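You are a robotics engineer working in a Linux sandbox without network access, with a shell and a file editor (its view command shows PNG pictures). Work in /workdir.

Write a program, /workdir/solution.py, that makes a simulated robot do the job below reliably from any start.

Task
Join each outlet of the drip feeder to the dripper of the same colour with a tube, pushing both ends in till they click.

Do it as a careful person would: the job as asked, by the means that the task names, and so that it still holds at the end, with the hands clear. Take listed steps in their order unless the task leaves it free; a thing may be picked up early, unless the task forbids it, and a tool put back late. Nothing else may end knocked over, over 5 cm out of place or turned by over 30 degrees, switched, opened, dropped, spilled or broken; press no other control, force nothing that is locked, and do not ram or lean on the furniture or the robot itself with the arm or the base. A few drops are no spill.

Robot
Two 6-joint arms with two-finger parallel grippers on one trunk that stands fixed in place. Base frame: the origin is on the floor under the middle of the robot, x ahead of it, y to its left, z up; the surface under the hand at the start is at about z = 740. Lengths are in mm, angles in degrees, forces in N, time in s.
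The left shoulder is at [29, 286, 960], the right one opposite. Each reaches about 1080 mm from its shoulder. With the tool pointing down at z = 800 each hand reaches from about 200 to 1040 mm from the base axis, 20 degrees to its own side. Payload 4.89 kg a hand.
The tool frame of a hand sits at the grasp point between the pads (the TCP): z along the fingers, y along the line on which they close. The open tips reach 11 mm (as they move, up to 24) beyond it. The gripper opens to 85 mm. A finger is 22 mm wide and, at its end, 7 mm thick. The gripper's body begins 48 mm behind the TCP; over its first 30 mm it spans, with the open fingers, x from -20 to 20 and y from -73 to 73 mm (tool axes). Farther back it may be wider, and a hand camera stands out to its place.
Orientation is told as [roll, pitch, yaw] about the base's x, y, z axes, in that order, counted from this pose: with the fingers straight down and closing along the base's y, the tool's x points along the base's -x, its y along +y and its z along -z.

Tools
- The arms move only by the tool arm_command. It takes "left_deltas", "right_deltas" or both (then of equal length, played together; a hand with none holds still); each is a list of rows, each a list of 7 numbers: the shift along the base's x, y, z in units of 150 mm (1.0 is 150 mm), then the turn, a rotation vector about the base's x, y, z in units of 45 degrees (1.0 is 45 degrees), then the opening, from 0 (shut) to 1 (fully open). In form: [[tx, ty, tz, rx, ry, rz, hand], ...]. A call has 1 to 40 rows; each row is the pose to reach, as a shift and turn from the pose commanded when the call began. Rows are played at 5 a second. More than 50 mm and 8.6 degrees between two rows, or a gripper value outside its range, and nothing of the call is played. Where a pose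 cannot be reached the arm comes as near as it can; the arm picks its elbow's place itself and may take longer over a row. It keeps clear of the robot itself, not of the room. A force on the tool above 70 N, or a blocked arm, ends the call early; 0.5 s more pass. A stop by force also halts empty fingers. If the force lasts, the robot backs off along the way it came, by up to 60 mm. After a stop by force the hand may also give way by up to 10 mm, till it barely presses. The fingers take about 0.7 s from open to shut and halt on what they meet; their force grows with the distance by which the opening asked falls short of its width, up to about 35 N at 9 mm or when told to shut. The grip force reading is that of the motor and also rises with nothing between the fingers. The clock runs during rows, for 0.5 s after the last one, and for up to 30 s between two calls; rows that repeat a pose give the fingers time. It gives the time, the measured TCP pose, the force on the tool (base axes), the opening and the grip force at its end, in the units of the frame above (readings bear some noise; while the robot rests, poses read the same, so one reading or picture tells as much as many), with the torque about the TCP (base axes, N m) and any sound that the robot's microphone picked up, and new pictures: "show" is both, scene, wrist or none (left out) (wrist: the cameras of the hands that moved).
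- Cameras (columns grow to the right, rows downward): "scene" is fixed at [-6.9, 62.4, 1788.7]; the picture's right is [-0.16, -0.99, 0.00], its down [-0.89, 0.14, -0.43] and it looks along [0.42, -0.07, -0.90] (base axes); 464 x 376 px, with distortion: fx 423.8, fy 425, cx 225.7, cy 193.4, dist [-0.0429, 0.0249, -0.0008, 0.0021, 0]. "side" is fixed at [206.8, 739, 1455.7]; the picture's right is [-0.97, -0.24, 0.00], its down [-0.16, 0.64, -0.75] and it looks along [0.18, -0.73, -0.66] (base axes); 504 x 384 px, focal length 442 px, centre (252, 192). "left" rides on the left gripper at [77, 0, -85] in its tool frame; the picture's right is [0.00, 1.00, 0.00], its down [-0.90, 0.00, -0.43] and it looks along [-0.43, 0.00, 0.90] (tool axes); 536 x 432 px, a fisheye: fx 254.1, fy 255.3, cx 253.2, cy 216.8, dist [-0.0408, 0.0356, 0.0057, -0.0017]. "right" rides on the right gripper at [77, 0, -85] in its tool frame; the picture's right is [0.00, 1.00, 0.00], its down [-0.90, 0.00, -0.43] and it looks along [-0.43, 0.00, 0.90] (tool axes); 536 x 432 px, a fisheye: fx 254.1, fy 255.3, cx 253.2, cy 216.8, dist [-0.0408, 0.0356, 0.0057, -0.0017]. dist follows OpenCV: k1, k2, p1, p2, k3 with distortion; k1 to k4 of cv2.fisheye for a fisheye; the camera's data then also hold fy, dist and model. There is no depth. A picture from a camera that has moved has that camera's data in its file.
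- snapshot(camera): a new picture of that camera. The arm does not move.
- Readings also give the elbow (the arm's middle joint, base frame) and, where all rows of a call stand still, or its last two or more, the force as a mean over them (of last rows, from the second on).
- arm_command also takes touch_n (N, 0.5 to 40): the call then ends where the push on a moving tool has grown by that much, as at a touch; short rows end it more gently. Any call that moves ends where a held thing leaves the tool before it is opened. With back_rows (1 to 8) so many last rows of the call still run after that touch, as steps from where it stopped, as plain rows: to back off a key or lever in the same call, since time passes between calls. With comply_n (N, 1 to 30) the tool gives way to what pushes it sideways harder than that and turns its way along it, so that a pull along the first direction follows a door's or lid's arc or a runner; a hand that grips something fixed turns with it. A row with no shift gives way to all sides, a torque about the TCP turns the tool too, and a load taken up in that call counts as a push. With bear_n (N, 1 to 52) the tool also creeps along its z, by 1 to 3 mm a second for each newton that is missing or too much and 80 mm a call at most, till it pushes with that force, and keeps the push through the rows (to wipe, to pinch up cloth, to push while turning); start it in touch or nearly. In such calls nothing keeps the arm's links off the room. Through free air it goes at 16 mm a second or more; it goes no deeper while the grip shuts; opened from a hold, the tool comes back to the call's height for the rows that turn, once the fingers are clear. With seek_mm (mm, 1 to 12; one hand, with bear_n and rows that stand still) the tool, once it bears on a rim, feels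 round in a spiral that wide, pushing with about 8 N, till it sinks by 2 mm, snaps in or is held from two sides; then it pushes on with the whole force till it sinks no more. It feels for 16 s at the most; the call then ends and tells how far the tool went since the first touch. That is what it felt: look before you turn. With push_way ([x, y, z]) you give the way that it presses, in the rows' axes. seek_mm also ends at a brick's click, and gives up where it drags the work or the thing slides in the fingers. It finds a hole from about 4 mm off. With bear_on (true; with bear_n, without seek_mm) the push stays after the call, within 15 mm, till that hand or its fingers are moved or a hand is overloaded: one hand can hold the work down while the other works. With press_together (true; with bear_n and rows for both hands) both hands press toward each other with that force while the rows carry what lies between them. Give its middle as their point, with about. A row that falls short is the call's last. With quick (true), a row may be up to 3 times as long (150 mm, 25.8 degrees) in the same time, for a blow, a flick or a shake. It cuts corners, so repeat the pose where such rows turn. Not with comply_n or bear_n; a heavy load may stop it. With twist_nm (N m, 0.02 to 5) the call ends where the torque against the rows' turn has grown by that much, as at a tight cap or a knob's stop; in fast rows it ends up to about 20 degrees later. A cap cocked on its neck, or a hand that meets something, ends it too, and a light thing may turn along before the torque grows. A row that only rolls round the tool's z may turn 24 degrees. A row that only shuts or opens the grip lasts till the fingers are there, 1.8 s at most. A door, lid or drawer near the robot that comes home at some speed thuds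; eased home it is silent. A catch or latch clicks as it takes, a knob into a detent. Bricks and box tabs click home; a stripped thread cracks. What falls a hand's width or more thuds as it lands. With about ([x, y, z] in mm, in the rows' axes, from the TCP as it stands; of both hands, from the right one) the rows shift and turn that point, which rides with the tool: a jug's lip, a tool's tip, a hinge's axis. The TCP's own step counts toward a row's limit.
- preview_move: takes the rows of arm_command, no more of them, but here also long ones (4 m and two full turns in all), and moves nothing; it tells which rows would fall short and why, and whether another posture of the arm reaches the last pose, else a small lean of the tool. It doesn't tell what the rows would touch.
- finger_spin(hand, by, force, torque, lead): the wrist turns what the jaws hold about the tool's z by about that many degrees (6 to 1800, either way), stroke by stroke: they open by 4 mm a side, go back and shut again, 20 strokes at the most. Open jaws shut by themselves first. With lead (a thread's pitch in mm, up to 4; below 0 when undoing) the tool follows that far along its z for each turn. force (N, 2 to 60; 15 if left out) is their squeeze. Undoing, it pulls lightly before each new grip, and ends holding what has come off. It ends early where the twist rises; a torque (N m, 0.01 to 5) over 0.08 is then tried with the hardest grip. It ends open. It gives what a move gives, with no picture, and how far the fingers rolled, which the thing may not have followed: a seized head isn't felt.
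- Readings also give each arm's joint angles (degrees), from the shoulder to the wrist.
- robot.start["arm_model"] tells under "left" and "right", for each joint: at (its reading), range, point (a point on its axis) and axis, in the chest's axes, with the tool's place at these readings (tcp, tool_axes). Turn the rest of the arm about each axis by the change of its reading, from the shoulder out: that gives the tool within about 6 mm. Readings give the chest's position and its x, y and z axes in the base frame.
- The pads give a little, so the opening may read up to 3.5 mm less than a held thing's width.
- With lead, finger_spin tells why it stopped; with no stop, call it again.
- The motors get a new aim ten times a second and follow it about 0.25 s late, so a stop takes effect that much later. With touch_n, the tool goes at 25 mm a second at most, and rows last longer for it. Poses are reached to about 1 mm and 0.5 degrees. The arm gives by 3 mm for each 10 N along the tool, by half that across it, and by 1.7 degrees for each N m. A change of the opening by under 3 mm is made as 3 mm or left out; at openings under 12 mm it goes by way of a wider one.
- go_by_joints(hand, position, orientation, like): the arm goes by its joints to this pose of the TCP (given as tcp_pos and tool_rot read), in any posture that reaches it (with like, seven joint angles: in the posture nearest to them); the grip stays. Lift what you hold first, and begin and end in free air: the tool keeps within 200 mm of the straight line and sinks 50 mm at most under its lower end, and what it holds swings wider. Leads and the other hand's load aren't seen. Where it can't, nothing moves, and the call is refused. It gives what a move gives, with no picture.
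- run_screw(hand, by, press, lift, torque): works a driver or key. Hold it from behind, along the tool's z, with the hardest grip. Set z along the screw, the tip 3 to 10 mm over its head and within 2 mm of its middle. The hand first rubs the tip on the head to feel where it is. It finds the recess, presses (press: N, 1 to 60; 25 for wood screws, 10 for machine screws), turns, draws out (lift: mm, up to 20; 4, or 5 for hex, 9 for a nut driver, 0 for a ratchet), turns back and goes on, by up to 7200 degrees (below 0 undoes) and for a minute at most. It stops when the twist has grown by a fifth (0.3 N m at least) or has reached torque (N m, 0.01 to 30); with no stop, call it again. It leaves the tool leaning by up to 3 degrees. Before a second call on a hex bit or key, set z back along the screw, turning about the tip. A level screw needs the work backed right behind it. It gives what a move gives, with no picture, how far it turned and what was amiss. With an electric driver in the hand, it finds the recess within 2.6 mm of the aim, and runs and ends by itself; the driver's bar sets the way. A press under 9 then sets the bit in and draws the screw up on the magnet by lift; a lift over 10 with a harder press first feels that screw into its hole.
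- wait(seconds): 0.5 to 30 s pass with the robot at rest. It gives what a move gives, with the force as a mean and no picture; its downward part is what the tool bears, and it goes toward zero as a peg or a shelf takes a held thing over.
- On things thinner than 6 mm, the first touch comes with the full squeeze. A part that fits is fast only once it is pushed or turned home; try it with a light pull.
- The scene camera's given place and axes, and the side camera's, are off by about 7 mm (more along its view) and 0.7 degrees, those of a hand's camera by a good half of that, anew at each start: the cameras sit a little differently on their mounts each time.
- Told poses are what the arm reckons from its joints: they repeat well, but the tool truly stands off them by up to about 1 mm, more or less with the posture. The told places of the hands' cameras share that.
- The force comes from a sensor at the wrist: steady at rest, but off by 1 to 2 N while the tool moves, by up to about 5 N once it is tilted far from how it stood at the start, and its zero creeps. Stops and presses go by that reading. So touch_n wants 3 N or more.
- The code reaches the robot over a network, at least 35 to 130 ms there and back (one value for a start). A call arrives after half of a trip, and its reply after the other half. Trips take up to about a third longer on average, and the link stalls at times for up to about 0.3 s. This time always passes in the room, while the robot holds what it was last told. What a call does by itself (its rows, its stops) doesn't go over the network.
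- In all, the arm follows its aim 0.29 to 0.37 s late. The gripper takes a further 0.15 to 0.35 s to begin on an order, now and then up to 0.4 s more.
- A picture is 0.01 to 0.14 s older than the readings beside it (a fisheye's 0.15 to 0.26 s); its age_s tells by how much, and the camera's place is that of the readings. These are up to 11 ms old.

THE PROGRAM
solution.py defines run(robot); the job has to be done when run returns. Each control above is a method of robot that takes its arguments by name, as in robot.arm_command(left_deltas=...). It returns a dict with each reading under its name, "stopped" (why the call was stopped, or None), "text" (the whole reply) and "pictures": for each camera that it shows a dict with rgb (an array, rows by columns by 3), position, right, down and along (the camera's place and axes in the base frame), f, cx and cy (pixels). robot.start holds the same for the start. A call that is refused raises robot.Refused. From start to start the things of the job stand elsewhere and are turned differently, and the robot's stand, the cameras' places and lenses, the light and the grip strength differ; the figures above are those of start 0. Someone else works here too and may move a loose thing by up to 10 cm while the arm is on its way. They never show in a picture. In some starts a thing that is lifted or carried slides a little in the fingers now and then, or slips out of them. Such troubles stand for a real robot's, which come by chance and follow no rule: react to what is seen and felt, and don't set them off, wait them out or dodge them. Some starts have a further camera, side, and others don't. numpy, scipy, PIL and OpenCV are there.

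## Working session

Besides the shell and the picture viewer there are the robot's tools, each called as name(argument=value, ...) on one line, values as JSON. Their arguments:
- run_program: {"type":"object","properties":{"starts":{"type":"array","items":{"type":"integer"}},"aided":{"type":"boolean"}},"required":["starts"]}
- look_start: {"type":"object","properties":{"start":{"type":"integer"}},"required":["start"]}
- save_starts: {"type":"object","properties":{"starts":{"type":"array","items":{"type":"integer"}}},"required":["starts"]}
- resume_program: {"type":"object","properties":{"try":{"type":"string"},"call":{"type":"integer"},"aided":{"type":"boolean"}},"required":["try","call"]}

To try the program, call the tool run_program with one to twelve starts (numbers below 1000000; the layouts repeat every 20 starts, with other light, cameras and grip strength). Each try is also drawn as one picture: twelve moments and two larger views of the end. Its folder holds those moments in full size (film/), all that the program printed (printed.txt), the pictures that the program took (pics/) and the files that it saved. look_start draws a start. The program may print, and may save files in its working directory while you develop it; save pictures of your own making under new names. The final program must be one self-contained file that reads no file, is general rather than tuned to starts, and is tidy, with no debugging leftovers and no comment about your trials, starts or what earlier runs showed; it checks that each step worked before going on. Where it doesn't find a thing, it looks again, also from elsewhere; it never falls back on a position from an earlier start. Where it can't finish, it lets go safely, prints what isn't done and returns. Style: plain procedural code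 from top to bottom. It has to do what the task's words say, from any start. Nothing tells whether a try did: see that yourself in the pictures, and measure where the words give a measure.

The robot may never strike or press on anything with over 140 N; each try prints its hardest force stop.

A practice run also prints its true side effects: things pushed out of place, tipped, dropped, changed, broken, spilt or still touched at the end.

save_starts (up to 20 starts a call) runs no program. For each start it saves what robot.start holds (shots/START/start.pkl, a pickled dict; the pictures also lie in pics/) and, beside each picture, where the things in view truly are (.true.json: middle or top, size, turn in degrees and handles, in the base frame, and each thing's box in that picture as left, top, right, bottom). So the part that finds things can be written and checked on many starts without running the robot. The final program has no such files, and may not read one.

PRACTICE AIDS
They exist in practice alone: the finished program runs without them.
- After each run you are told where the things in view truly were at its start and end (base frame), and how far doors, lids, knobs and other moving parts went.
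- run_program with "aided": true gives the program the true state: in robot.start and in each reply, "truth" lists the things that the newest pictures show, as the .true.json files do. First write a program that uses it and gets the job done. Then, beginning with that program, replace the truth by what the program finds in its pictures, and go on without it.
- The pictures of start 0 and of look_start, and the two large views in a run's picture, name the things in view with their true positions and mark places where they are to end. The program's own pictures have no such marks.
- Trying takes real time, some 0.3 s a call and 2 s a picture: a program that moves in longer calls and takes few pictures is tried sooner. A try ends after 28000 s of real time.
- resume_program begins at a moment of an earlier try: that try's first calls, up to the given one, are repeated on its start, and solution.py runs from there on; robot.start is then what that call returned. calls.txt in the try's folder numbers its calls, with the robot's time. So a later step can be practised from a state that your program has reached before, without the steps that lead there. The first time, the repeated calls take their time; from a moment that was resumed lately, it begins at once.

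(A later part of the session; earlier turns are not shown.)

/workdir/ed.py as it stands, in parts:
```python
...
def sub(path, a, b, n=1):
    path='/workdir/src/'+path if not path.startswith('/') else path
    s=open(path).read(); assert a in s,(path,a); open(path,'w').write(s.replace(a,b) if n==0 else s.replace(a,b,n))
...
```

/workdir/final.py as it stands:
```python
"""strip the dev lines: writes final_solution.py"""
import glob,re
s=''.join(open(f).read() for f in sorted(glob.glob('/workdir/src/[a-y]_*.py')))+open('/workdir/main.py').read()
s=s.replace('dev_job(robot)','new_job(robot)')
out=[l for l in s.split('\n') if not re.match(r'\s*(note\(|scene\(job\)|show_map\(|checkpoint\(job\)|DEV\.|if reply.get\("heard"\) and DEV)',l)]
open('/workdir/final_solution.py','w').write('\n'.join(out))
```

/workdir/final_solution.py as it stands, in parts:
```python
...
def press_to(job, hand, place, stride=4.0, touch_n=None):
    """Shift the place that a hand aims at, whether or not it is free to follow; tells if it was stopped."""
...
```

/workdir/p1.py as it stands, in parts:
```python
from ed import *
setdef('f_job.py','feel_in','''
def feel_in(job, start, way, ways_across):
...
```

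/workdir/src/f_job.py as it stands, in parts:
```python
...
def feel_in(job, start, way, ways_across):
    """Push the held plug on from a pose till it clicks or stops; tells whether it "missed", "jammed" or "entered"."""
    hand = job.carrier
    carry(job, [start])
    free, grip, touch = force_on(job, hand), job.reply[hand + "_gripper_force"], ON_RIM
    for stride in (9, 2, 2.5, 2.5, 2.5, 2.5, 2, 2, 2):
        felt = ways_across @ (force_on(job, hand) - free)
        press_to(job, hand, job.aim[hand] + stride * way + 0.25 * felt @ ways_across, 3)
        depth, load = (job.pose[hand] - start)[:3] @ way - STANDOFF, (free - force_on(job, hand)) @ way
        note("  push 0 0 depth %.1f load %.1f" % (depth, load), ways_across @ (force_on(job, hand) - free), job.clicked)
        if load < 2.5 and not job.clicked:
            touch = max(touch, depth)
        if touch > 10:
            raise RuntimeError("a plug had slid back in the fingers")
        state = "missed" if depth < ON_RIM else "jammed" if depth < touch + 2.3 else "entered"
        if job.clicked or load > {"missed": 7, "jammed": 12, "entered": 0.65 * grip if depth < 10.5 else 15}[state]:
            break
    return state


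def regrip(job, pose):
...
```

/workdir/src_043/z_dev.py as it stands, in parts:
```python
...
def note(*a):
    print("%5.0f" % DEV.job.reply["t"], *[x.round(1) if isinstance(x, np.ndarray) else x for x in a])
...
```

run_program(starts=[304,326,348,369,391,412,434,456,70002,81017,92010,654323])

```text
start 304: the program ran to its end; ended at 732 s after 571 calls; force stops 0; side effects: none; picture: runs/043_start304/film.png
truly, at the start (base frame, mm): drip tube middle [299.0, 209.0, 752.0]; tube end middle [270.0, 332.0, 755.0], turned 44.0 degrees; tube end middle [314.0, 335.0, 755.0], turned 35.0 degrees; drip tube middle [316.0, -75.0, 752.0]; tube end middle [287.0, 48.0, 755.0], turned 44.0 degrees; tube end middle [331.0, 51.0, 755.0], turned 35.0 degrees; drip tube middle [332.0, -360.0, 752.0]; tube end middle [303.0, -237.0, 755.0], turned 44.0 degrees; tube end middle [347.0, -234.0, 755.0], turned 35.0 degrees; drip tube middle [387.0, 214.0, 752.0]; tube end middle [358.0, 338.0, 755.0], turned 44.0 degrees; tube end middle [402.0, 340.0, 755.0], turned 35.0 degrees; drip tube middle [403.0, -70.0, 752.0]; tube end middle [374.0, 53.0, 755.0], turned 44.0 degrees; tube end middle [418.0, 56.0, 755.0], turned 35.0 degrees; drip tube middle [420.0, -355.0, 752.0]
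truly, at the end (base frame, mm): drip tube middle [467.0, -228.0, 829.0]; tube end middle [533.0, -394.0, 839.0], turned 177.0 degrees; tube end middle [475.0, -52.0, 791.0], turned 152.0 degrees; drip tube middle [394.0, 116.0, 839.0]; tube end middle [500.0, 175.0, 839.0], turned -120.0 degrees; tube end middle [470.0, 28.0, 791.0], turned 111.0 degrees; drip tube middle [438.0, -181.0, 833.0]; tube end middle [524.0, -235.0, 839.0], turned 156.0 degrees; tube end middle [477.0, -92.0, 791.0], turned 135.0 degrees; drip tube middle [393.0, 168.0, 849.0]; tube end middle [495.0, 254.0, 839.0], turned -127.0 degrees; tube end middle [468.0, 68.0, 791.0], turned 110.0 degrees; drip tube middle [435.0, 164.0, 828.0]; tube end middle [491.0, 334.0, 839.0], turned -124.0 degrees; tube end middle [472.0, -11.0, 791.0], turned 86.0 degrees; drip tube middle [462.0, -236.0, 811.0]
Each outlet is joined to the dripper of its colour.

start 326: the program ran to its end; ended at 713 s after 577 calls; force stops 0; side effects: none; picture: runs/043_start326/film.png
truly, at the start (base frame, mm): drip tube middle [386.0, 287.0, 752.0]; tube end middle [376.0, 414.0, 755.0], turned 35.0 degrees; tube end middle [420.0, 409.0, 755.0], turned 26.0 degrees; drip tube middle [358.0, 4.0, 752.0]; tube end middle [348.0, 130.0, 755.0], turned 35.0 degrees; tube end middle [392.0, 126.0, 755.0], turned 26.0 degrees; drip tube middle [330.0, -280.0, 752.0]; tube end middle [321.0, -154.0, 755.0], turned 35.0 degrees; tube end middle [364.0, -158.0, 755.0], turned 26.0 degrees; drip tube middle [473.0, 279.0, 752.0]; tube end middle [464.0, 405.0, 755.0], turned 35.0 degrees; tube end middle [508.0, 401.0, 755.0], turned 26.0 degrees; drip tube middle [445.0, -5.0, 752.0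]; tube end middle [436.0, 121.0, 755.0], turned 35.0 degrees; tube end middle [480.0, 117.0, 755.0], turned 26.0 degrees; drip tube middle [418.0, -288.0, 752.0]
truly, at the end (base frame, mm): drip tube middle [485.0, -169.0, 853.0]; tube end middle [523.0, -345.0, 839.0], turned 169.0 degrees; tube end middle [518.0, 1.0, 791.0], turned -159.0 degrees; drip tube middle [466.0, 180.0, 839.0]; tube end middle [579.0, 222.0, 839.0], turned -118.0 degrees; tube end middle [526.0, 82.0, 791.0], turned 122.0 degrees; drip tube middle [461.0, -120.0, 820.0]; tube end middle [539.0, -186.0, 839.0], turned 148.0 degrees; tube end middle [515.0, -38.0, 791.0], turned 83.0 degrees; drip tube middle [473.0, 232.0, 848.0]; tube end middle [586.0, 302.0, 839.0], turned -131.0 degrees; tube end middle [530.0, 122.0, 791.0], turned 169.0 degrees; drip tube middle [515.0, 222.0, 828.0]; tube end middle [595.0, 381.0, 839.0], turned -127.0 degrees; tube end middle [522.0, 43.0, 791.0], turned 78.0 degrees; drip tube middle [471.0, -180.0, 810.0]
Each outlet is joined to the dripper of its colour.

start 348: the program ran to its end; ended at 774 s after 568 calls; force stops 0; side effects: none; picture: runs/043_start348/film.png
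truly, at the start (base frame, mm): drip tube middle [316.0, 251.0, 752.0]; tube end middle [302.0, 377.0, 755.0], turned 37.0 degrees; tube end middle [346.0, 374.0, 755.0], turned 29.0 degrees; drip tube middle [299.0, -34.0, 752.0]; tube end middle [285.0, 92.0, 755.0], turned 37.0 degrees; tube end middle [329.0, 89.0, 755.0], turned 29.0 degrees; drip tube middle [281.0, -318.0, 752.0]; tube end middle [267.0, -192.0, 755.0], turned 37.0 degrees; tube end middle [311.0, -195.0, 755.0], turned 29.0 degrees; drip tube middle [404.0, 245.0, 752.0]; tube end middle [390.0, 371.0, 755.0], turned 37.0 degrees; tube end middle [434.0, 368.0, 755.0], turned 29.0 degrees; drip tube middle [387.0, -39.0, 752.0]; tube end middle [373.0, 87.0, 755.0], turned 37.0 degrees; tube end middle [416.0, 84.0, 755.0], turned 29.0 degrees; drip tube middle [369.0, -324.0, 752.0]
truly, at the end (base frame, mm): drip tube middle [433.0, -200.0, 849.0]; tube end middle [476.0, -376.0, 839.0], turned 177.0 degrees; tube end middle [460.0, -30.0, 791.0], turned -96.0 degrees; drip tube middle [400.0, 148.0, 838.0]; tube end middle [512.0, 192.0, 839.0], turned -120.0 degrees; tube end middle [464.0, 51.0, 791.0], turned 112.0 degrees; drip tube middle [415.0, -154.0, 815.0]; tube end middle [487.0, -217.0, 840.0], turned 150.0 degrees; tube end middle [457.0, -69.0, 791.0], turned 85.0 degrees; drip tube middle [406.0, 199.0, 848.0]; tube end middle [517.0, 272.0, 839.0], turned -126.0 degrees; tube end middle [467.0, 91.0, 791.0], turned 165.0 degrees; drip tube middle [446.0, 190.0, 828.0]; tube end middle [521.0, 351.0, 840.0], turned -123.0 degrees; tube end middle [462.0, 11.0, 791.0], turned 79.0 degrees; drip tube middle [409.0, -216.0, 810.0]
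Each outlet is joined to the dripper of its colour.

start 369: the program ran to its end; ended at 736 s after 575 calls; force stops 0; side effects: none; picture: runs/043_start369/film.png
truly, at the start (base frame, mm): drip tube middle [320.0, 210.0, 752.0]; tube end middle [302.0, 335.0, 755.0], turned 39.0 degrees; tube end middle [346.0, 334.0, 755.0], turned 30.0 degrees; drip tube middle [311.0, -75.0, 752.0]; tube end middle [293.0, 50.0, 755.0], turned 39.0 degrees; tube end middle [337.0, 49.0, 755.0], turned 30.0 degrees; drip tube middle [301.0, -360.0, 752.0]; tube end middle [283.0, -235.0, 755.0], turned 39.0 degrees; tube end middle [327.0, -236.0, 755.0], turned 30.0 degrees; drip tube middle [408.0, 207.0, 752.0]; tube end middle [390.0, 332.0, 755.0], turned 39.0 degrees; tube end middle [434.0, 331.0, 755.0], turned 30.0 degrees; drip tube middle [398.0, -78.0, 752.0]; tube end middle [381.0, 47.0, 755.0], turned 39.0 degrees; tube end middle [425.0, 46.0, 755.0], turned 30.0 degrees; drip tube middle [389.0, -363.0, 752.0]
truly, at the end (base frame, mm): drip tube middle [452.0, -238.0, 850.0]; tube end middle [498.0, -412.0, 840.0], turned 169.0 degrees; tube end middle [471.0, -67.0, 791.0], turned 125.0 degrees; drip tube middle [406.0, 108.0, 840.0]; tube end middle [517.0, 157.0, 839.0], turned -119.0 degrees; tube end middle [474.0, 14.0, 791.0], turned 142.0 degrees; drip tube middle [430.0, -192.0, 815.0]; tube end middle [503.0, -253.0, 840.0], turned 150.0 degrees; tube end middle [469.0, -106.0, 791.0], turned 85.0 degrees; drip tube middle [409.0, 160.0, 849.0]; tube end middle [519.0, 237.0, 839.0], turned -137.0 degrees; tube end middle [475.0, 54.0, 791.0], turned 164.0 degrees; drip tube middle [452.0, 152.0, 828.0]; tube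 end middle [522.0, 316.0, 840.0], turned -122.0 degrees; tube end middle [472.0, -26.0, 791.0], turned 81.0 degrees; drip tube middle [430.0, -252.0, 809.0]
Each outlet is joined to the dripper of its colour.

start 391: the program ran to its end; ended at 761 s after 572 calls; force stops 0; side effects: none; picture: runs/043_start391/film.png
truly, at the start (base frame, mm): drip tube middle [380.0, 208.0, 752.0]; tube end middle [366.0, 333.0, 755.0], turned 37.0 degrees; tube end middle [409.0, 331.0, 755.0], turned 29.0 degrees; drip tube middle [363.0, -77.0, 752.0]; tube end middle [348.0, 49.0, 755.0], turned 37.0 degrees; tube end middle [392.0, 46.0, 755.0], turned 29.0 degrees; drip tube middle [346.0, -361.0, 752.0]; tube end middle [331.0, -236.0, 755.0], turned 37.0 degrees; tube end middle [375.0, -238.0, 755.0], turned 29.0 degrees; drip tube middle [468.0, 202.0, 752.0]; tube end middle [453.0, 328.0, 755.0], turned 37.0 degrees; tube end middle [497.0, 325.0, 755.0], turned 29.0 degrees; drip tube middle [451.0, -82.0, 752.0]; tube end middle [436.0, 44.0, 755.0], turned 37.0 degrees; tube end middle [480.0, 41.0, 755.0], turned 29.0 degrees; drip tube middle [433.0, -367.0, 752.0]
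truly, at the end (base frame, mm): drip tube middle [498.0, -244.0, 850.0]; tube end middle [541.0, -419.0, 839.0], turned 174.0 degrees; tube end middle [523.0, -73.0, 791.0], turned 154.0 degrees; drip tube middle [463.0, 103.0, 840.0]; tube end middle [575.0, 149.0, 839.0], turned -119.0 degrees; tube end middle [528.0, 8.0, 791.0], turned 127.0 degrees; drip tube middle [478.0, -197.0, 816.0]; tube end middle [551.0, -260.0, 839.0], turned 148.0 degrees; tube end middle [521.0, -112.0, 791.0], turned 81.0 degrees; drip tube middle [470.0, 155.0, 851.0]; tube end middle [580.0, 229.0, 840.0], turned -136.0 degrees; tube end middle [531.0, 48.0, 791.0], turned 167.0 degrees; drip tube middle [511.0, 147.0, 828.0]; tube end middle [585.0, 309.0, 839.0], turned -124.0 degrees; tube end middle [526.0, -32.0, 791.0], turned 79.0 degrees; drip tube middle [476.0, -258.0, 810.0]
Each outlet is joined to the dripper of its colour.

start 412: the program ran to its end; ended at 737 s after 576 calls; force stops 0; side effects: none; picture: runs/043_start412/film.png
truly, at the start (base frame, mm): drip tube middle [332.0, 198.0, 752.0]; tube end middle [313.0, 324.0, 755.0], turned 39.0 degrees; tube end middle [357.0, 323.0, 755.0], turned 31.0 degrees; drip tube middle [324.0, -86.0, 752.0]; tube end middle [306.0, 39.0, 755.0], turned 39.0 degrees; tube end middle [349.0, 38.0, 755.0], turned 31.0 degrees; drip tube middle [316.0, -371.0, 752.0]; tube end middle [298.0, -246.0, 755.0], turned 39.0 degrees; tube end middle [342.0, -247.0, 755.0], turned 31.0 degrees; drip tube middle [420.0, 196.0, 752.0]; tube end middle [401.0, 321.0, 755.0], turned 39.0 degrees; tube end middle [445.0, 320.0, 755.0], turned 31.0 degrees; drip tube middle [412.0, -89.0, 752.0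]; tube end middle [393.0, 37.0, 755.0], turned 39.0 degrees; tube end middle [437.0, 35.0, 755.0], turned 31.0 degrees; drip tube middle [404.0, -374.0, 752.0]
truly, at the end (base frame, mm): drip tube middle [466.0, -248.0, 850.0]; tube end middle [514.0, -422.0, 840.0], turned 175.0 degrees; tube end middle [485.0, -77.0, 791.0], turned 122.0 degrees; drip tube middle [418.0, 97.0, 839.0]; tube end middle [529.0, 147.0, 839.0], turned -119.0 degrees; tube end middle [486.0, 4.0, 791.0], turned 119.0 degrees; drip tube middle [445.0, -203.0, 815.0]; tube end middle [518.0, -263.0, 839.0], turned 147.0 degrees; tube end middle [483.0, -117.0, 791.0], turned 78.0 degrees; drip tube middle [423.0, 149.0, 851.0]; tube end middle [531.0, 227.0, 840.0], turned -137.0 degrees; tube end middle [488.0, 44.0, 791.0], turned 99.0 degrees; drip tube middle [465.0, 142.0, 827.0]; tube end middle [533.0, 307.0, 839.0], turned -125.0 degrees; tube end middle [485.0, -36.0, 791.0], turned 81.0 degrees; drip tube middle [446.0, -262.0, 810.0]
Each outlet is joined to the dripper of its colour.

start 434: the program ran to its end; ended at 718 s after 593 calls; force stops 0; side effects: none; picture: runs/043_start434/film.png
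truly, at the start (base frame, mm): drip tube middle [303.0, 178.0, 752.0]; tube end middle [279.0, 302.0, 755.0], turned 42.0 degrees; tube end middle [323.0, 303.0, 755.0], turned 33.0 degrees; drip tube middle [308.0, -107.0, 752.0]; tube end middle [284.0, 18.0, 755.0], turned 42.0 degrees; tube end middle [328.0, 18.0, 755.0], turned 33.0 degrees; drip tube middle [313.0, -392.0, 752.0]; tube end middle [289.0, -267.0, 755.0], turned 42.0 degrees; tube end middle [333.0, -267.0, 755.0], turned 33.0 degrees; drip tube middle [391.0, 180.0, 752.0]; tube end middle [367.0, 304.0, 755.0], turned 42.0 degrees; tube end middle [411.0, 305.0, 755.0], turned 33.0 degrees; drip tube middle [396.0, -105.0, 752.0]; tube end middle [372.0, 19.0, 755.0], turned 42.0 degrees; tube end middle [416.0, 20.0, 755.0], turned 33.0 degrees; drip tube middle [401.0, -390.0, 752.0]
truly, at the end (base frame, mm): drip tube middle [457.0, -262.0, 850.0]; tube end middle [513.0, -434.0, 839.0], turned 172.0 degrees; tube end middle [468.0, -90.0, 791.0], turned 104.0 degrees; drip tube middle [393.0, 81.0, 840.0]; tube end middle [502.0, 136.0, 839.0], turned -120.0 degrees; tube end middle [466.0, -10.0, 791.0], turned 128.0 degrees; drip tube middle [433.0, -217.0, 816.0]; tube end middle [510.0, -274.0, 839.0], turned 156.0 degrees; tube end middle [468.0, -130.0, 791.0], turned 91.0 degrees; drip tube middle [396.0, 133.0, 851.0]; tube end middle [501.0, 216.0, 839.0], turned -136.0 degrees; tube end middle [466.0, 30.0, 791.0], turned 106.0 degrees; drip tube middle [439.0, 128.0, 828.0]; tube end middle [499.0, 295.0, 839.0], turned -124.0 degrees; tube end middle [467.0, -49.0, 791.0], turned 84.0 degrees; drip tube middle [437.0, -278.0, 809.0]
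Each outlet is joined to the dripper of its colour.

start 456: the program ran to its end; ended at 800 s after 595 calls; force stops 0; side effects: none; picture: runs/043_start456/film.png
truly, at the start (base frame, mm): drip tube middle [279.0, 166.0, 752.0]; tube end middle [256.0, 291.0, 755.0], turned 41.0 degrees; tube end middle [300.0, 291.0, 755.0], turned 32.0 degrees; drip tube middle [280.0, -119.0, 752.0]; tube end middle [258.0, 6.0, 755.0], turned 41.0 degrees; tube end middle [302.0, 6.0, 755.0], turned 32.0 degrees; drip tube middle [281.0, -404.0, 752.0]; tube end middle [259.0, -279.0, 755.0], turned 41.0 degrees; tube end middle [303.0, -279.0, 755.0], turned 32.0 degrees; drip tube middle [367.0, 167.0, 752.0]; tube end middle [344.0, 291.0, 755.0], turned 41.0 degrees; tube end middle [388.0, 292.0, 755.0], turned 32.0 degrees; drip tube middle [368.0, -118.0, 752.0]; tube end middle [346.0, 6.0, 755.0], turned 41.0 degrees; tube end middle [390.0, 7.0, 755.0], turned 32.0 degrees; drip tube middle [369.0, -403.0, 752.0]
truly, at the end (base frame, mm): drip tube middle [424.0, -278.0, 830.0]; tube end middle [480.0, -449.0, 839.0], turned 170.0 degrees; tube end middle [440.0, -104.0, 791.0], turned -30.0 degrees; drip tube middle [369.0, 67.0, 838.0]; tube end middle [477.0, 121.0, 839.0], turned -111.0 degrees; tube end middle [440.0, -24.0, 791.0], turned 130.0 degrees; drip tube middle [389.0, -232.0, 825.0]; tube end middle [479.0, -289.0, 840.0], turned 158.0 degrees; tube end middle [440.0, -144.0, 791.0], turned 101.0 degrees; drip tube middle [371.0, 121.0, 849.0]; tube end middle [477.0, 201.0, 839.0], turned -135.0 degrees; tube end middle [439.0, 16.0, 791.0], turned 151.0 degrees; drip tube middle [414.0, 115.0, 828.0]; tube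 end middle [477.0, 281.0, 839.0], turned -123.0 degrees; tube end middle [439.0, -63.0, 791.0], turned 84.0 degrees; drip tube middle [419.0, -287.0, 811.0]
Each outlet is joined to the dripper of its colour.

start 70002: the program ran to its end; ended at 719 s after 559 calls; force stops 0; side effects: none; picture: runs/043_start70002/film.png
truly, at the start (base frame, mm): drip tube middle [467.0, 89.0, 752.0]; tube end middle [450.0, 214.0, 755.0], turned 38.0 degrees; tube end middle [494.0, 213.0, 755.0], turned 30.0 degrees; drip tube middle [455.0, -196.0, 752.0]; tube end middle [439.0, -70.0, 755.0], turned 38.0 degrees; tube end middle [483.0, -72.0, 755.0], turned 30.0 degrees; drip tube middle [444.0, -481.0, 752.0]; tube end middle [427.0, -355.0, 755.0], turned 38.0 degrees; tube end middle [471.0, -357.0, 755.0], turned 30.0 degrees; drip tube middle [555.0, 85.0, 752.0]; tube end middle [538.0, 211.0, 755.0], turned 38.0 degrees; tube end middle [582.0, 209.0, 755.0], turned 30.0 degrees; drip tube middle [543.0, -199.0, 752.0]; tube end middle [527.0, -74.0, 755.0], turned 38.0 degrees; tube end middle [571.0, -76.0, 755.0], turned 30.0 degrees; drip tube middle [532.0, -484.0, 752.0]
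truly, at the end (base frame, mm): drip tube middle [596.0, -360.0, 850.0]; tube end middle [641.0, -534.0, 839.0], turned 163.0 degrees; tube end middle [616.0, -189.0, 791.0], turned 99.0 degrees; drip tube middle [552.0, -14.0, 840.0]; tube end middle [663.0, 35.0, 839.0], turned -118.0 degrees; tube end middle [619.0, -108.0, 791.0], turned 149.0 degrees; drip tube middle [576.0, -314.0, 815.0]; tube end middle [647.0, -375.0, 839.0], turned 149.0 degrees; tube end middle [615.0, -228.0, 791.0], turned 85.0 degrees; drip tube middle [558.0, 38.0, 851.0]; tube end middle [667.0, 115.0, 839.0], turned -134.0 degrees; tube end middle [621.0, -68.0, 791.0], turned 172.0 degrees; drip tube middle [599.0, 31.0, 828.0]; tube end middle [670.0, 194.0, 839.0], turned -124.0 degrees; tube end middle [617.0, -148.0, 791.0], turned 81.0 degrees; drip tube middle [575.0, -374.0, 810.0]
Each outlet is joined to the dripper of its colour.

start 81017: the program ran to its end; ended at 745 s after 585 calls; force stops 0; side effects: none; picture: runs/043_start81017/film.png
truly, at the start (base frame, mm): drip tube middle [280.0, 180.0, 752.0]; tube end middle [257.0, 304.0, 755.0], turned 41.0 degrees; tube end middle [301.0, 305.0, 755.0], turned 33.0 degrees; drip tube middle [283.0, -105.0, 752.0]; tube end middle [260.0, 19.0, 755.0], turned 41.0 degrees; tube end middle [304.0, 20.0, 755.0], turned 33.0 degrees; drip tube middle [286.0, -390.0, 752.0]; tube end middle [263.0, -266.0, 755.0], turned 41.0 degrees; tube end middle [307.0, -265.0, 755.0], turned 33.0 degrees; drip tube middle [368.0, 181.0, 752.0]; tube end middle [345.0, 305.0, 755.0], turned 41.0 degrees; tube end middle [389.0, 306.0, 755.0], turned 33.0 degrees; drip tube middle [371.0, -104.0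, 752.0]; tube end middle [348.0, 20.0, 755.0], turned 41.0 degrees; tube end middle [392.0, 21.0, 755.0], turned 33.0 degrees; drip tube middle [374.0, -389.0, 752.0]
truly, at the end (base frame, mm): drip tube middle [426.0, -264.0, 833.0]; tube end middle [485.0, -434.0, 839.0], turned -176.0 degrees; tube end middle [443.0, -90.0, 791.0], turned 92.0 degrees; drip tube middle [371.0, 82.0, 840.0]; tube end middle [479.0, 136.0, 839.0], turned -118.0 degrees; tube end middle [442.0, -9.0, 791.0], turned 112.0 degrees; drip tube middle [393.0, -218.0, 828.0]; tube end middle [483.0, -274.0, 840.0], turned 159.0 degrees; tube end middle [443.0, -129.0, 792.0], turned 128.0 degrees; drip tube middle [372.0, 134.0, 850.0]; tube end middle [478.0, 216.0, 841.0], turned -134.0 degrees; tube end middle [441.0, 31.0, 791.0], turned 178.0 degrees; drip tube middle [414.0, 128.0, 828.0]; tube end middle [477.0, 295.0, 839.0], turned -123.0 degrees; tube end middle [442.0, -49.0, 791.0], turned 83.0 degrees; drip tube middle [415.0, -275.0, 810.0]
Each outlet is joined to the dripper of its colour.

start 92010: the program ran to its end; ended at 757 s after 573 calls; force stops 0; side effects: none; picture: runs/043_start92010/film.png
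truly, at the start (base frame, mm): drip tube middle [327.0, 72.0, 752.0]; tube end middle [296.0, 195.0, 755.0], turned 45.0 degrees; tube end middle [340.0, 198.0, 755.0], turned 36.0 degrees; drip tube middle [346.0, -212.0, 752.0]; tube end middle [316.0, -89.0, 755.0], turned 45.0 degrees; tube end middle [360.0, -86.0, 755.0], turned 36.0 degrees; drip tube middle [366.0, -497.0, 752.0]; tube end middle [335.0, -374.0, 755.0], turned 45.0 degrees; tube end middle [379.0, -371.0, 755.0], turned 36.0 degrees; drip tube middle [414.0, 78.0, 752.0]; tube end middle [384.0, 201.0, 755.0], turned 45.0 degrees; tube end middle [428.0, 204.0, 755.0], turned 36.0 degrees; drip tube middle [434.0, -206.0, 752.0]; tube end middle [404.0, -83.0, 755.0], turned 45.0 degrees; tube end middle [448.0, -80.0, 755.0], turned 36.0 degrees; drip tube middle [454.0, -490.0, 752.0]
truly, at the end (base frame, mm): drip tube middle [496.0, -362.0, 845.0]; tube end middle [566.0, -529.0, 839.0], turned -174.0 degrees; tube end middle [505.0, -187.0, 791.0], turned 112.0 degrees; drip tube middle [423.0, -20.0, 837.0]; tube end middle [528.0, 40.0, 839.0], turned -113.0 degrees; tube end middle [499.0, -107.0, 791.0], turned 111.0 degrees; drip tube middle [469.0, -320.0, 815.0]; tube end middle [556.0, -369.0, 839.0], turned 157.0 degrees; tube end middle [507.0, -227.0, 791.0], turned 84.0 degrees; drip tube middle [422.0, 33.0, 848.0]; tube end middle [522.0, 119.0, 839.0], turned -128.0 degrees; tube end middle [496.0, -67.0, 791.0], turned 136.0 degrees; drip tube middle [464.0, 29.0, 826.0]; tube end middle [517.0, 199.0, 839.0], turned -131.0 degrees; tube end middle [502.0, -147.0, 791.0], turned 86.0 degrees; drip tube middle [491.0, -372.0, 811.0]
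Each outlet is joined to the dripper of its colour.

start 654323: the program ran to its end; ended at 762 s after 579 calls; force stops 0; side effects: none; picture: runs/043_start654323/film.png
truly, at the start (base frame, mm): drip tube middle [274.0, 190.0, 752.0]; tube end middle [253.0, 315.0, 755.0], turned 40.0 degrees; tube end middle [297.0, 314.0, 755.0], turned 32.0 degrees; drip tube middle [272.0, -95.0, 752.0]; tube end middle [251.0, 30.0, 755.0], turned 40.0 degrees; tube end middle [295.0, 29.0, 755.0], turned 32.0 degrees; drip tube middle [270.0, -380.0, 752.0]; tube end middle [249.0, -255.0, 755.0], turned 40.0 degrees; tube end middle [293.0, -256.0, 755.0], turned 32.0 degrees; drip tube middle [362.0, 189.0, 752.0]; tube end middle [341.0, 314.0, 755.0], turned 40.0 degrees; tube end middle [385.0, 314.0, 755.0], turned 32.0 degrees; drip tube middle [360.0, -96.0, 752.0]; tube end middle [339.0, 29.0, 755.0], turned 40.0 degrees; tube end middle [383.0, 29.0, 755.0], turned 32.0 degrees; drip tube middle [358.0, -381.0, 752.0]
truly, at the end (base frame, mm): drip tube middle [417.0, -256.0, 831.0]; tube end middle [468.0, -427.0, 839.0], turned 160.0 degrees; tube end middle [432.0, -83.0, 791.0], turned 109.0 degrees; drip tube middle [363.0, 91.0, 837.0]; tube end middle [472.0, 142.0, 839.0], turned -114.0 degrees; tube end middle [432.0, -2.0, 791.0], turned 123.0 degrees; drip tube middle [384.0, -213.0, 823.0]; tube end middle [469.0, -268.0, 840.0], turned 156.0 degrees; tube end middle [431.0, -122.0, 791.0], turned 125.0 degrees; drip tube middle [366.0, 143.0, 847.0]; tube end middle [473.0, 222.0, 840.0], turned -134.0 degrees; tube end middle [433.0, 38.0, 791.0], turned 118.0 degrees; drip tube middle [409.0, 137.0, 825.0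]; tube end middle [474.0, 302.0, 839.0], turned -124.0 degrees; tube end middle [432.0, -41.0, 791.0], turned 82.0 degrees; drip tube middle [414.0, -262.0, 812.0]
Each outlet is joined to the dripper of its colour.
```

```bash
cd /workdir && ls runs/043_start81017 runs/043_start81017/film; head -5 runs/043_start81017/calls.txt; for r in runs/043_*; do echo -n "$r: "; grep -ci "snap\b\|click" $r/calls.txt; done; cmp solution.py runs/043_start81017/solution.py && echo same; python3 - <<'E'
import glob,cv2,numpy as np
ims=[]
for r in sorted(glob.glob('runs/043_*')):
    P=sorted(glob.glob(r+'/pics/*.png'))[-4:-2]
    row=np.hstack([cv2.rotate(cv2.imread(p)[:260],cv2.ROTATE_180)[:, 60:480] for p in P])
    cv2.putText(row,r[9:],(5,20),0,.6,(0,0,255),2); ims.append(row)
cv2.imwrite('v/ends.png',np.vstack([np.hstack(ims[i:i+2]) for i in range(0,12,2)]))
E
```

```text
runs/043_start81017:
calls.txt
film
film.png
pics
printed.txt
solution.py

runs/043_start81017/film:
00_0s.png
01_34s.png
02_60s.png
03_98s.png
04_126s.png
05_176s.png
06_222s.png
07_308s.png
08_393s.png
09_546s.png
10_640s.png
11_745s.png
1 1.2 s wait
2 1.3 s snapshot
3 2.4 s wait
4 2.4 s snapshot
5 5.3 s arm_command
runs/043_start304: 0
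runs/043_start326: 0
runs/043_start348: 0
runs/043_start369: 0
runs/043_start391: 0
runs/043_start412: 0
runs/043_start434: 0
runs/043_start456: 0
runs/043_start654323: 0
runs/043_start70002: 0
runs/043_start81017: 0
runs/043_start92010: 0
same
```

View /workdir/runs/043_start81017/film.png

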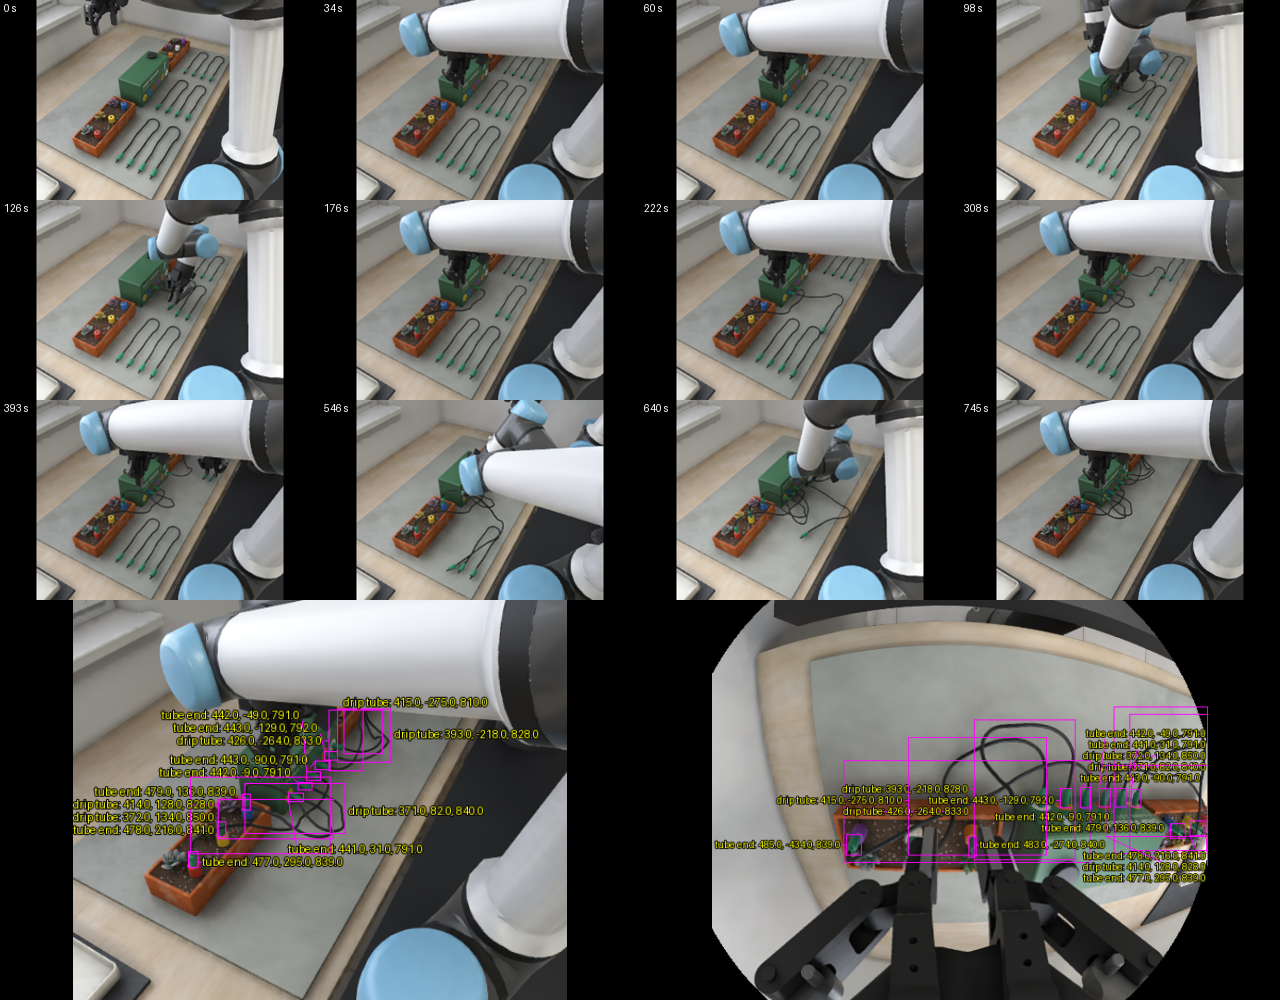

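View /workdir/v/ends.png

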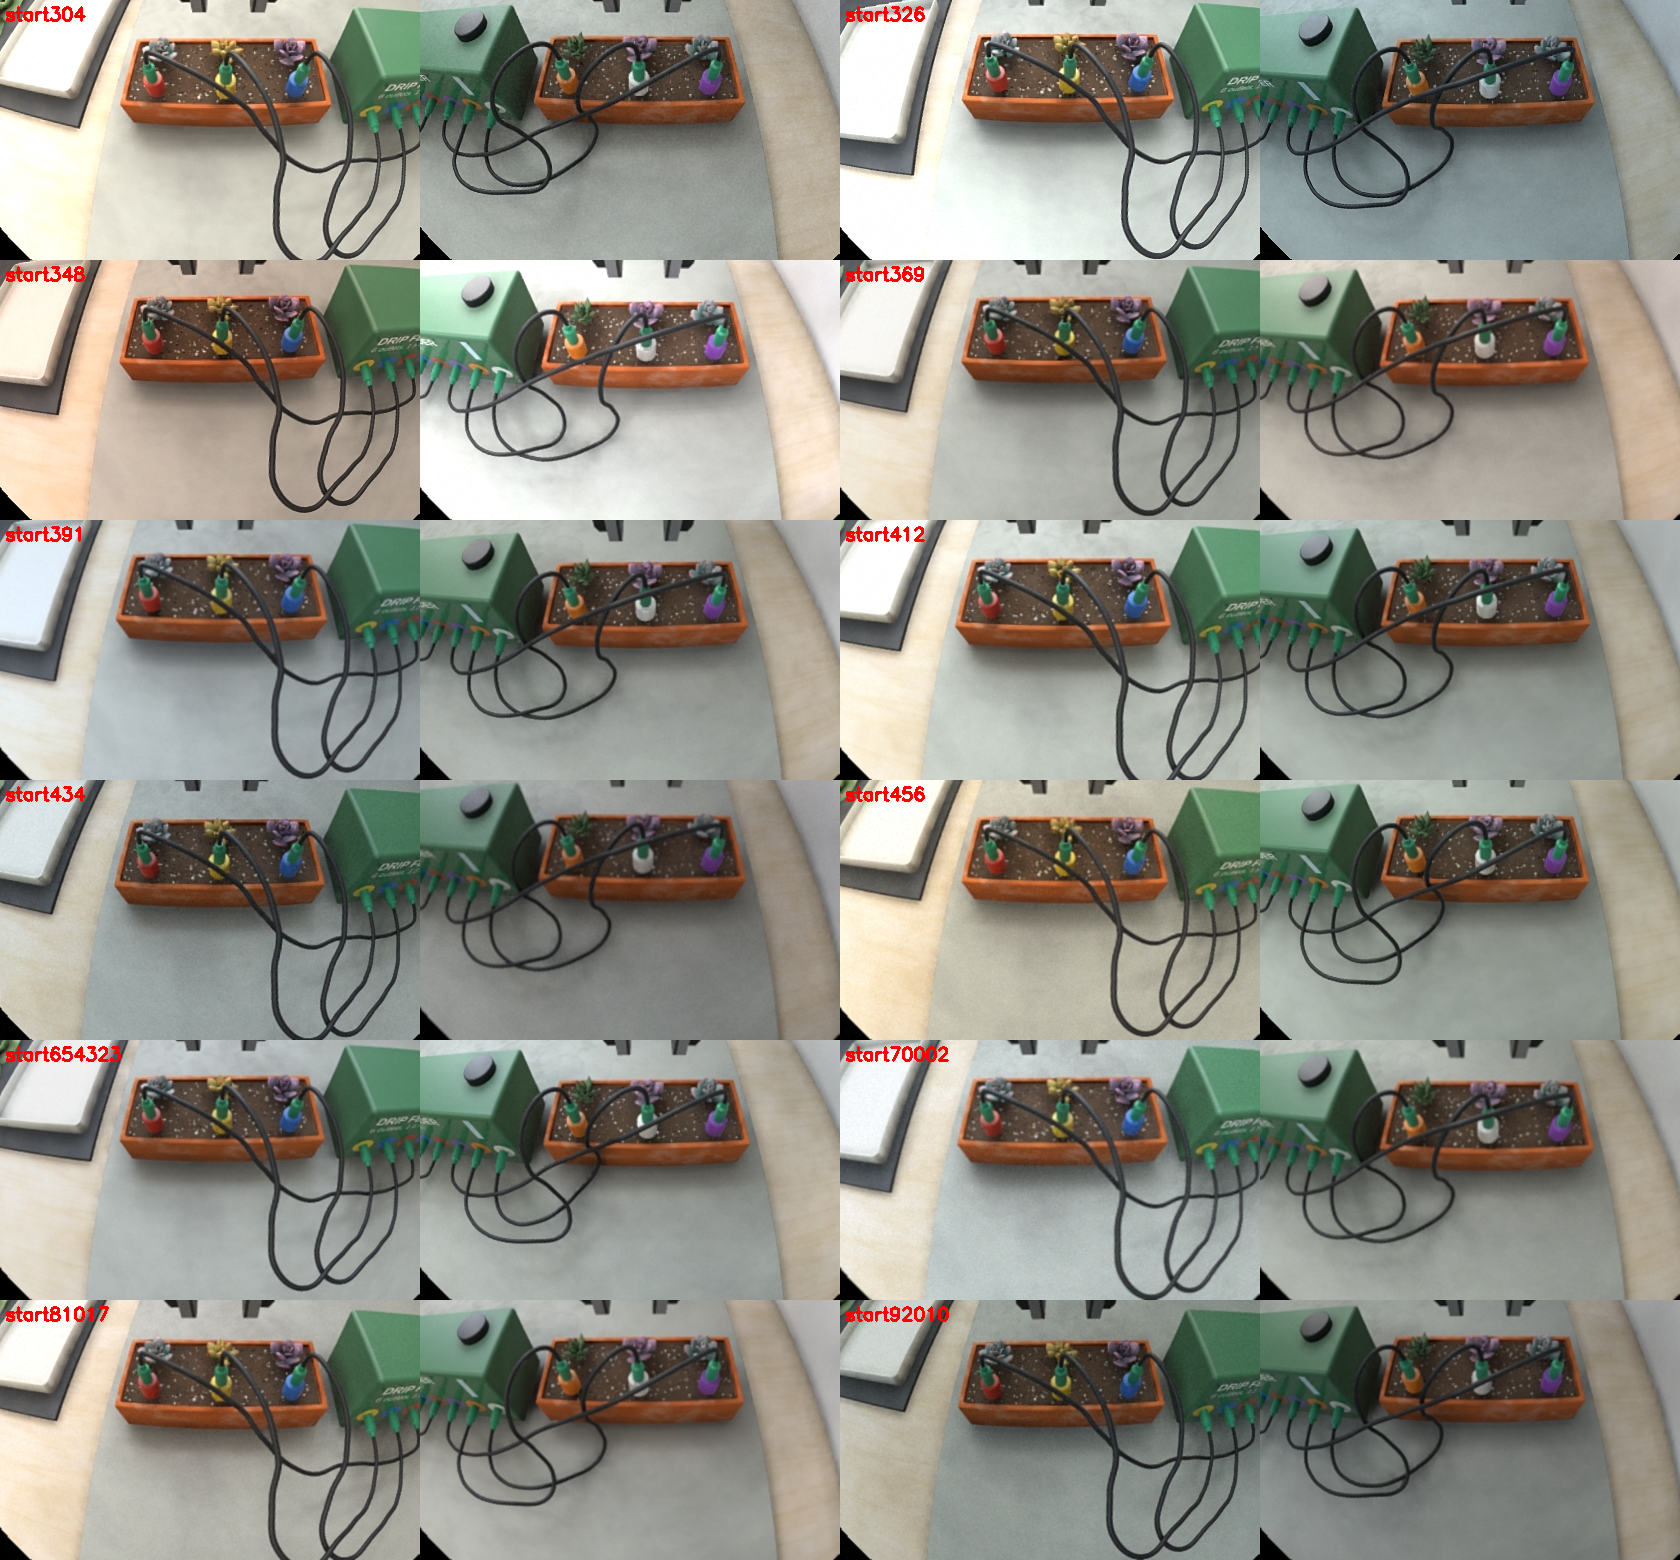

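```bash
cd /workdir && sed -n 440,530p runs/043_start81017/calls.txt | awk '{printf "%s:%s:%s  ", $1,$2,substr($4,1,4)}'; echo; ls runs/043_start81017/pics | grep png | tail -32 | tr '\n' ' '
```

```text
440:564.3:arm_  441:565.2:arm_  442:566.1:arm_  443:567.1:arm_  444:568.4:arm_  445:569.6:arm_  446:571.1:arm_  447:573.6:arm_  448:574.7:wait  449:574.8:snap  450:575.8:wait  451:575.9:snap  452:577.7:prev  453:581.2:arm_  454:582.2:wait  455:582.3:snap  456:585.6:arm_  457:586.7:wait  458:586.8:snap  459:589.0:arm_  460:590.5:arm_  461:591.4:arm_  462:592.0:prev  463:592.3:prev  464:592.6:prev  465:592.9:prev  466:593.2:prev  467:593.5:prev  468:593.7:prev  469:594.0:prev  470:594.3:prev  471:594.5:prev  472:594.8:prev  473:600.5:arm_  474:601.6:wait  475:601.6:snap  476:602.8:arm_  477:604.3:arm_  478:605.2:arm_  479:606.1:arm_  480:607.0:arm_  481:607.9:arm_  482:608.8:arm_  483:609.8:arm_  484:610.7:arm_  485:612.0:arm_  486:613.1:arm_  487:616.0:arm_  488:617.1:wait  489:617.1:snap  490:618.2:wait  491:618.3:snap  492:619.9:prev  493:624.2:arm_  494:625.2:wait  495:625.3:snap  496:627.7:arm_  497:628.8:wait  498:628.8:snap  499:630.9:arm_  500:632.2:arm_  501:633.1:arm_  502:633.3:prev  503:636.8:arm_  504:640.3:arm_  505:641.4:wait  506:641.5:snap  507:641.8:prev  508:644.1:arm_  509:645.8:arm_  510:647.1:arm_  511:648.0:arm_  512:649.8:arm_  513:651.3:arm_  514:652.2:arm_  515:653.2:arm_  516:654.1:arm_  517:655.0:arm_  518:655.9:arm_  519:656.8:arm_  520:657.7:arm_  521:659.0:arm_  522:660.2:arm_  523:661.7:arm_  524:664.3:arm_  525:665.4:wait  526:665.4:snap  527:666.5:wait  528:666.6:snap  529:669.5:arm_  530:670.0:prev  
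405_right.png 417_left.png 419_right.png 424_right.png 427_right.png 443_right.png 457_left.png 459_right.png 463_left.png 466_left.png 475_left.png 496_left.png 498_right.png 502_left.png 505_left.png 522_left.png 537_left.png 539_right.png 543_left.png 546_left.png 555_left.png 575_left.png 577_right.png 590_left.png 592_right.png 596_right.png 599_right.png 615_right.png 629_left.png 631_right.png 634_left.png 636_right.png 
```

```bash
cd /workdir && cmp solution.py final_solution.py && cat > solution.py <<'E'
import numpy as np
def show(tag, r):
    th = r.get("truth") or []
    th = th["things"] if isinstance(th, dict) else th
    near = [t["centre"] for t in th if t["name"] == "tube end" and np.hypot(t["centre"][0] - 478, t["centre"][1] - 216) < 15]
    print(tag, "heard", r.get("heard"), "tcp", r["left_tcp_pos"], "force", r["left_force"], "width", r["left_width"], near)
def run(robot):
    show("start", robot.start)
    for k in range(9):
        r = robot.arm_command(left_deltas=[[0, 0, 1.2 / 150, 0, 0, 0, 0]], show="wrist")
        show("up", r)
        if r["left_force"][2] < -6:
            break
    for k in range(9):
        r = robot.arm_command(left_deltas=[[0, 0, -2 / 150, 0, 0, 0, 0]], show="wrist")
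        show("down", r)
        if r["left_force"][2] > 16:
            break
E
```

```text
(no output)
```

resume_program(try="043_start81017", call=483, aided=true)

```text
start 81017: the program ran to its end; ended at 618 s after 9 calls; force stops 0; side effects: dr trough0 is still touched; dr tube3 a is still touched; picture: runs/044_start81017/film.png
truly, at the start (base frame, mm): drip tube middle [280.0, 180.0, 752.0]; tube end middle [257.0, 304.0, 755.0], turned 41.0 degrees; tube end middle [301.0, 305.0, 755.0], turned 33.0 degrees; drip tube middle [283.0, -105.0, 752.0]; tube end middle [260.0, 19.0, 755.0], turned 41.0 degrees; tube end middle [304.0, 20.0, 755.0], turned 33.0 degrees; drip tube middle [286.0, -390.0, 752.0]; tube end middle [263.0, -266.0, 755.0], turned 41.0 degrees; tube end middle [307.0, -265.0, 755.0], turned 33.0 degrees; drip tube middle [368.0, 181.0, 752.0]; tube end middle [345.0, 305.0, 755.0], turned 41.0 degrees; tube end middle [389.0, 306.0, 755.0], turned 33.0 degrees; drip tube middle [371.0, -104.0, 752.0]; tube end middle [348.0, 20.0, 755.0], turned 41.0 degrees; tube end middle [392.0, 21.0, 755.0], turned 33.0 degrees; drip tube middle [374.0, -389.0, 752.0]
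truly, at the end (base frame, mm): drip tube middle [280.0, 180.0, 752.0]; tube end middle [257.0, 304.0, 756.0], turned 19.0 degrees; tube end middle [301.0, 305.0, 756.0], turned 26.0 degrees; drip tube middle [376.0, 88.0, 822.0]; tube end middle [479.0, 136.0, 839.0], turned -118.0 degrees; tube end middle [442.0, -9.0, 791.0], turned 123.0 degrees; drip tube middle [394.0, -220.0, 824.0]; tube end middle [483.0, -274.0, 840.0], turned 159.0 degrees; tube end middle [443.0, -130.0, 791.0], turned 80.0 degrees; drip tube middle [374.0, 134.0, 851.0]; tube end middle [478.0, 216.0, 839.0], turned -133.0 degrees; tube end middle [441.0, 31.0, 791.0], turned -177.0 degrees; drip tube middle [415.0, 128.0, 827.0]; tube end middle [477.0, 295.0, 839.0], turned -123.0 degrees; tube end middle [442.0, -49.0, 791.0], turned 82.0 degrees; drip tube middle [412.0, -275.0, 813.0]
start heard snap tcp [495.2, 226.0, 853.5] force [0.1, -1.6, 8.1] width 12.9 [[478.0, 216.0, 841.0]]
up heard None tcp [495.1, 226.0, 853.5] force [0.9, -1.4, 4.9] width 12.9 [[478.0, 216.0, 841.0]]
up heard None tcp [495.0, 225.9, 853.6] force [1.1, -1.4, 1.2] width 12.9 [[478.0, 216.0, 841.0]]
up heard None tcp [495.0, 225.9, 853.7] force [2.0, -1.6, -3.6] width 12.9 [[478.0, 216.0, 841.0]]
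up heard None tcp [494.8, 225.8, 853.9] force [2.6, -1.1, -7.9] width 12.9 [[478.0, 216.0, 841.0]]
down heard None tcp [494.9, 225.9, 853.9] force [2.0, -1.4, -0.8] width 12.9 [[478.0, 216.0, 841.0]]
down heard None tcp [495.1, 225.9, 853.8] force [1.3, -1.3, 6.9] width 12.9 [[478.0, 216.0, 841.0]]
down heard None tcp [495.2, 225.6, 852.4] force [1.1, -0.7, 8.1] width 12.9 [[478.0, 216.0, 839.0]]
down heard None tcp [495.2, 225.6, 852.1] force [0.5, -1.0, 12.2] width 12.9 [[478.0, 216.0, 839.0]]
down heard None tcp [495.2, 225.6, 852.0] force [0.0, -0.9, 20.2] width 12.9 [[478.0, 216.0, 839.0]]
```

```bash
cd /workdir && cp solution.py pulltest.py && cp final_solution.py solution.py && cmp solution.py runs/043_start81017/solution.py && echo restored
```

```text
restored
```

```bash
cd /workdir && cmp solution.py final_solution.py && cmp solution.py runs/043_start81017/solution.py && echo "solution.py is the validated final file" && python3 - <<'E'
import glob,re,numpy as np
rows={'outlet':[],'dripper':[]}; holds=[]; behind=0
for f in glob.glob('runs/042_*/printed.txt')+glob.glob('runs/033_*/printed.txt'):
    kind=None
    for l in open(f):
        m=re.search(r'\d (outlet|dripper) \d',l)
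        if m: kind=m.group(1)
        m=re.search(r'push (\d) \S+ depth (\S+) load (\S+).*True',l)
        if m:
            if m.group(1)=='9': behind+=1
            else: rows[kind].append((float(m.group(2)),float(m.group(3))))
for k,v in rows.items():
    v=np.array(v); print(k,len(v),'depth',np.percentile(v[:,0],[0,10,50,90,100]),'load',np.percentile(v[:,1],[0,10,50,90,100]),'under 12:',(v[:,1]<12).mean().round(2))
print('clicked from behind',behind)
E
grep -h -B7 "True" runs/042_start220/printed.txt | grep "push\|hold" | head -24
```

```text
solution.py is the validated final file
outlet 117 depth [11.1 11.8 13.  14.3 14.9] load [ 7.    7.56  8.5  11.12 16.3 ] under 12: 0.95
dripper 136 depth [ 9.8  10.95 12.5  13.3  14.4 ] load [ 6.7   7.5   8.5  11.55 17.3 ] under 12: 0.92
clicked from behind 33
   96   push 0 0 depth 3.7 load 4.0 [1.4 0.7] False
   97   push 0 0 depth 4.9 load 6.2 [0.9 0.3] False
   98   push 0 0 depth 6.9 load 6.6 [1.2 0.3] False
   99   push 0 0 depth 7.8 load 11.7 [2.7 0.8] False
  100   push 0 0 depth 8.4 load 15.0 [ 0.5 -1.3] False
  101   push 0 0 depth 9.1 load 21.2 [1.5 2.1] False
  102   push 0 0 depth 13.0 load 14.9 [-1.  -0.4] True
  146   push 0 0 depth 2.9 load 2.5 [-1.2  0.8] False
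  147   push 0 0 depth 4.4 load 5.6 [-1.9 -1.2] False
  148   push 0 0 depth 6.4 load 6.4 [-0.1  0. ] False
  149   push 0 0 depth 7.7 load 10.7 [-1.1  0.6] False
  150   push 0 0 depth 11.0 load 7.6 [-1.   0.3] True
  192   push 0 0 depth 3.9 load 3.4 [1.5 0.5] False
  193   push 0 0 depth 4.9 load 5.8 [0.1 0.2] False
  194   push 0 0 depth 7.1 load 6.3 [0.1 0.7] False
  195   push 0 0 depth 8.1 load 11.3 [3.  1.2] False
  196   push 0 0 depth 8.6 load 15.4 [ 1.6 -0.2] False
  197   push 0 0 depth 11.7 load 11.7 [-4.3 -0.7] False
  198   push 0 0 depth 13.2 load 14.2 [0.8 2. ] True
  238   push 0 0 depth 2.5 load 1.8 [-1.5 -0.3] False
  239   push 0 0 depth 3.8 load 3.9 [-0.9  0. ] False
  240   push 0 0 depth 6.6 load 5.6 [-1.1  0.5] False
  241   push 0 0 depth 7.2 load 8.1 [-0.2 -1.3] False
  242   push 0 0 depth 8.6 load 13.2 [0.1 1.8] False
```

```bash
cd /workdir && cp final_solution.py final_043.py && python3 - <<'E'
from ed import *
sub('f_job.py','''            break
    return state
''','''            break
    if job.clicked and load < 12:  # a plug can click before it is all the way in
        press_to(job, hand, job.aim[hand] + 2.5 * way, 3)
    return state
''')
E
python3 final.py && python3 lint.py final_solution.py && cp final_solution.py solution.py && diff final_043.py solution.py; grep -c "open(\|pickle\|DEV\|note(" solution.py
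```

```text
unused: ['run']
1216a1217,1218
>     if job.clicked and load < 12:  # a plug can click before it is all the way in
>         press_to(job, hand, job.aim[hand] + 2.5 * way, 3)
0
```

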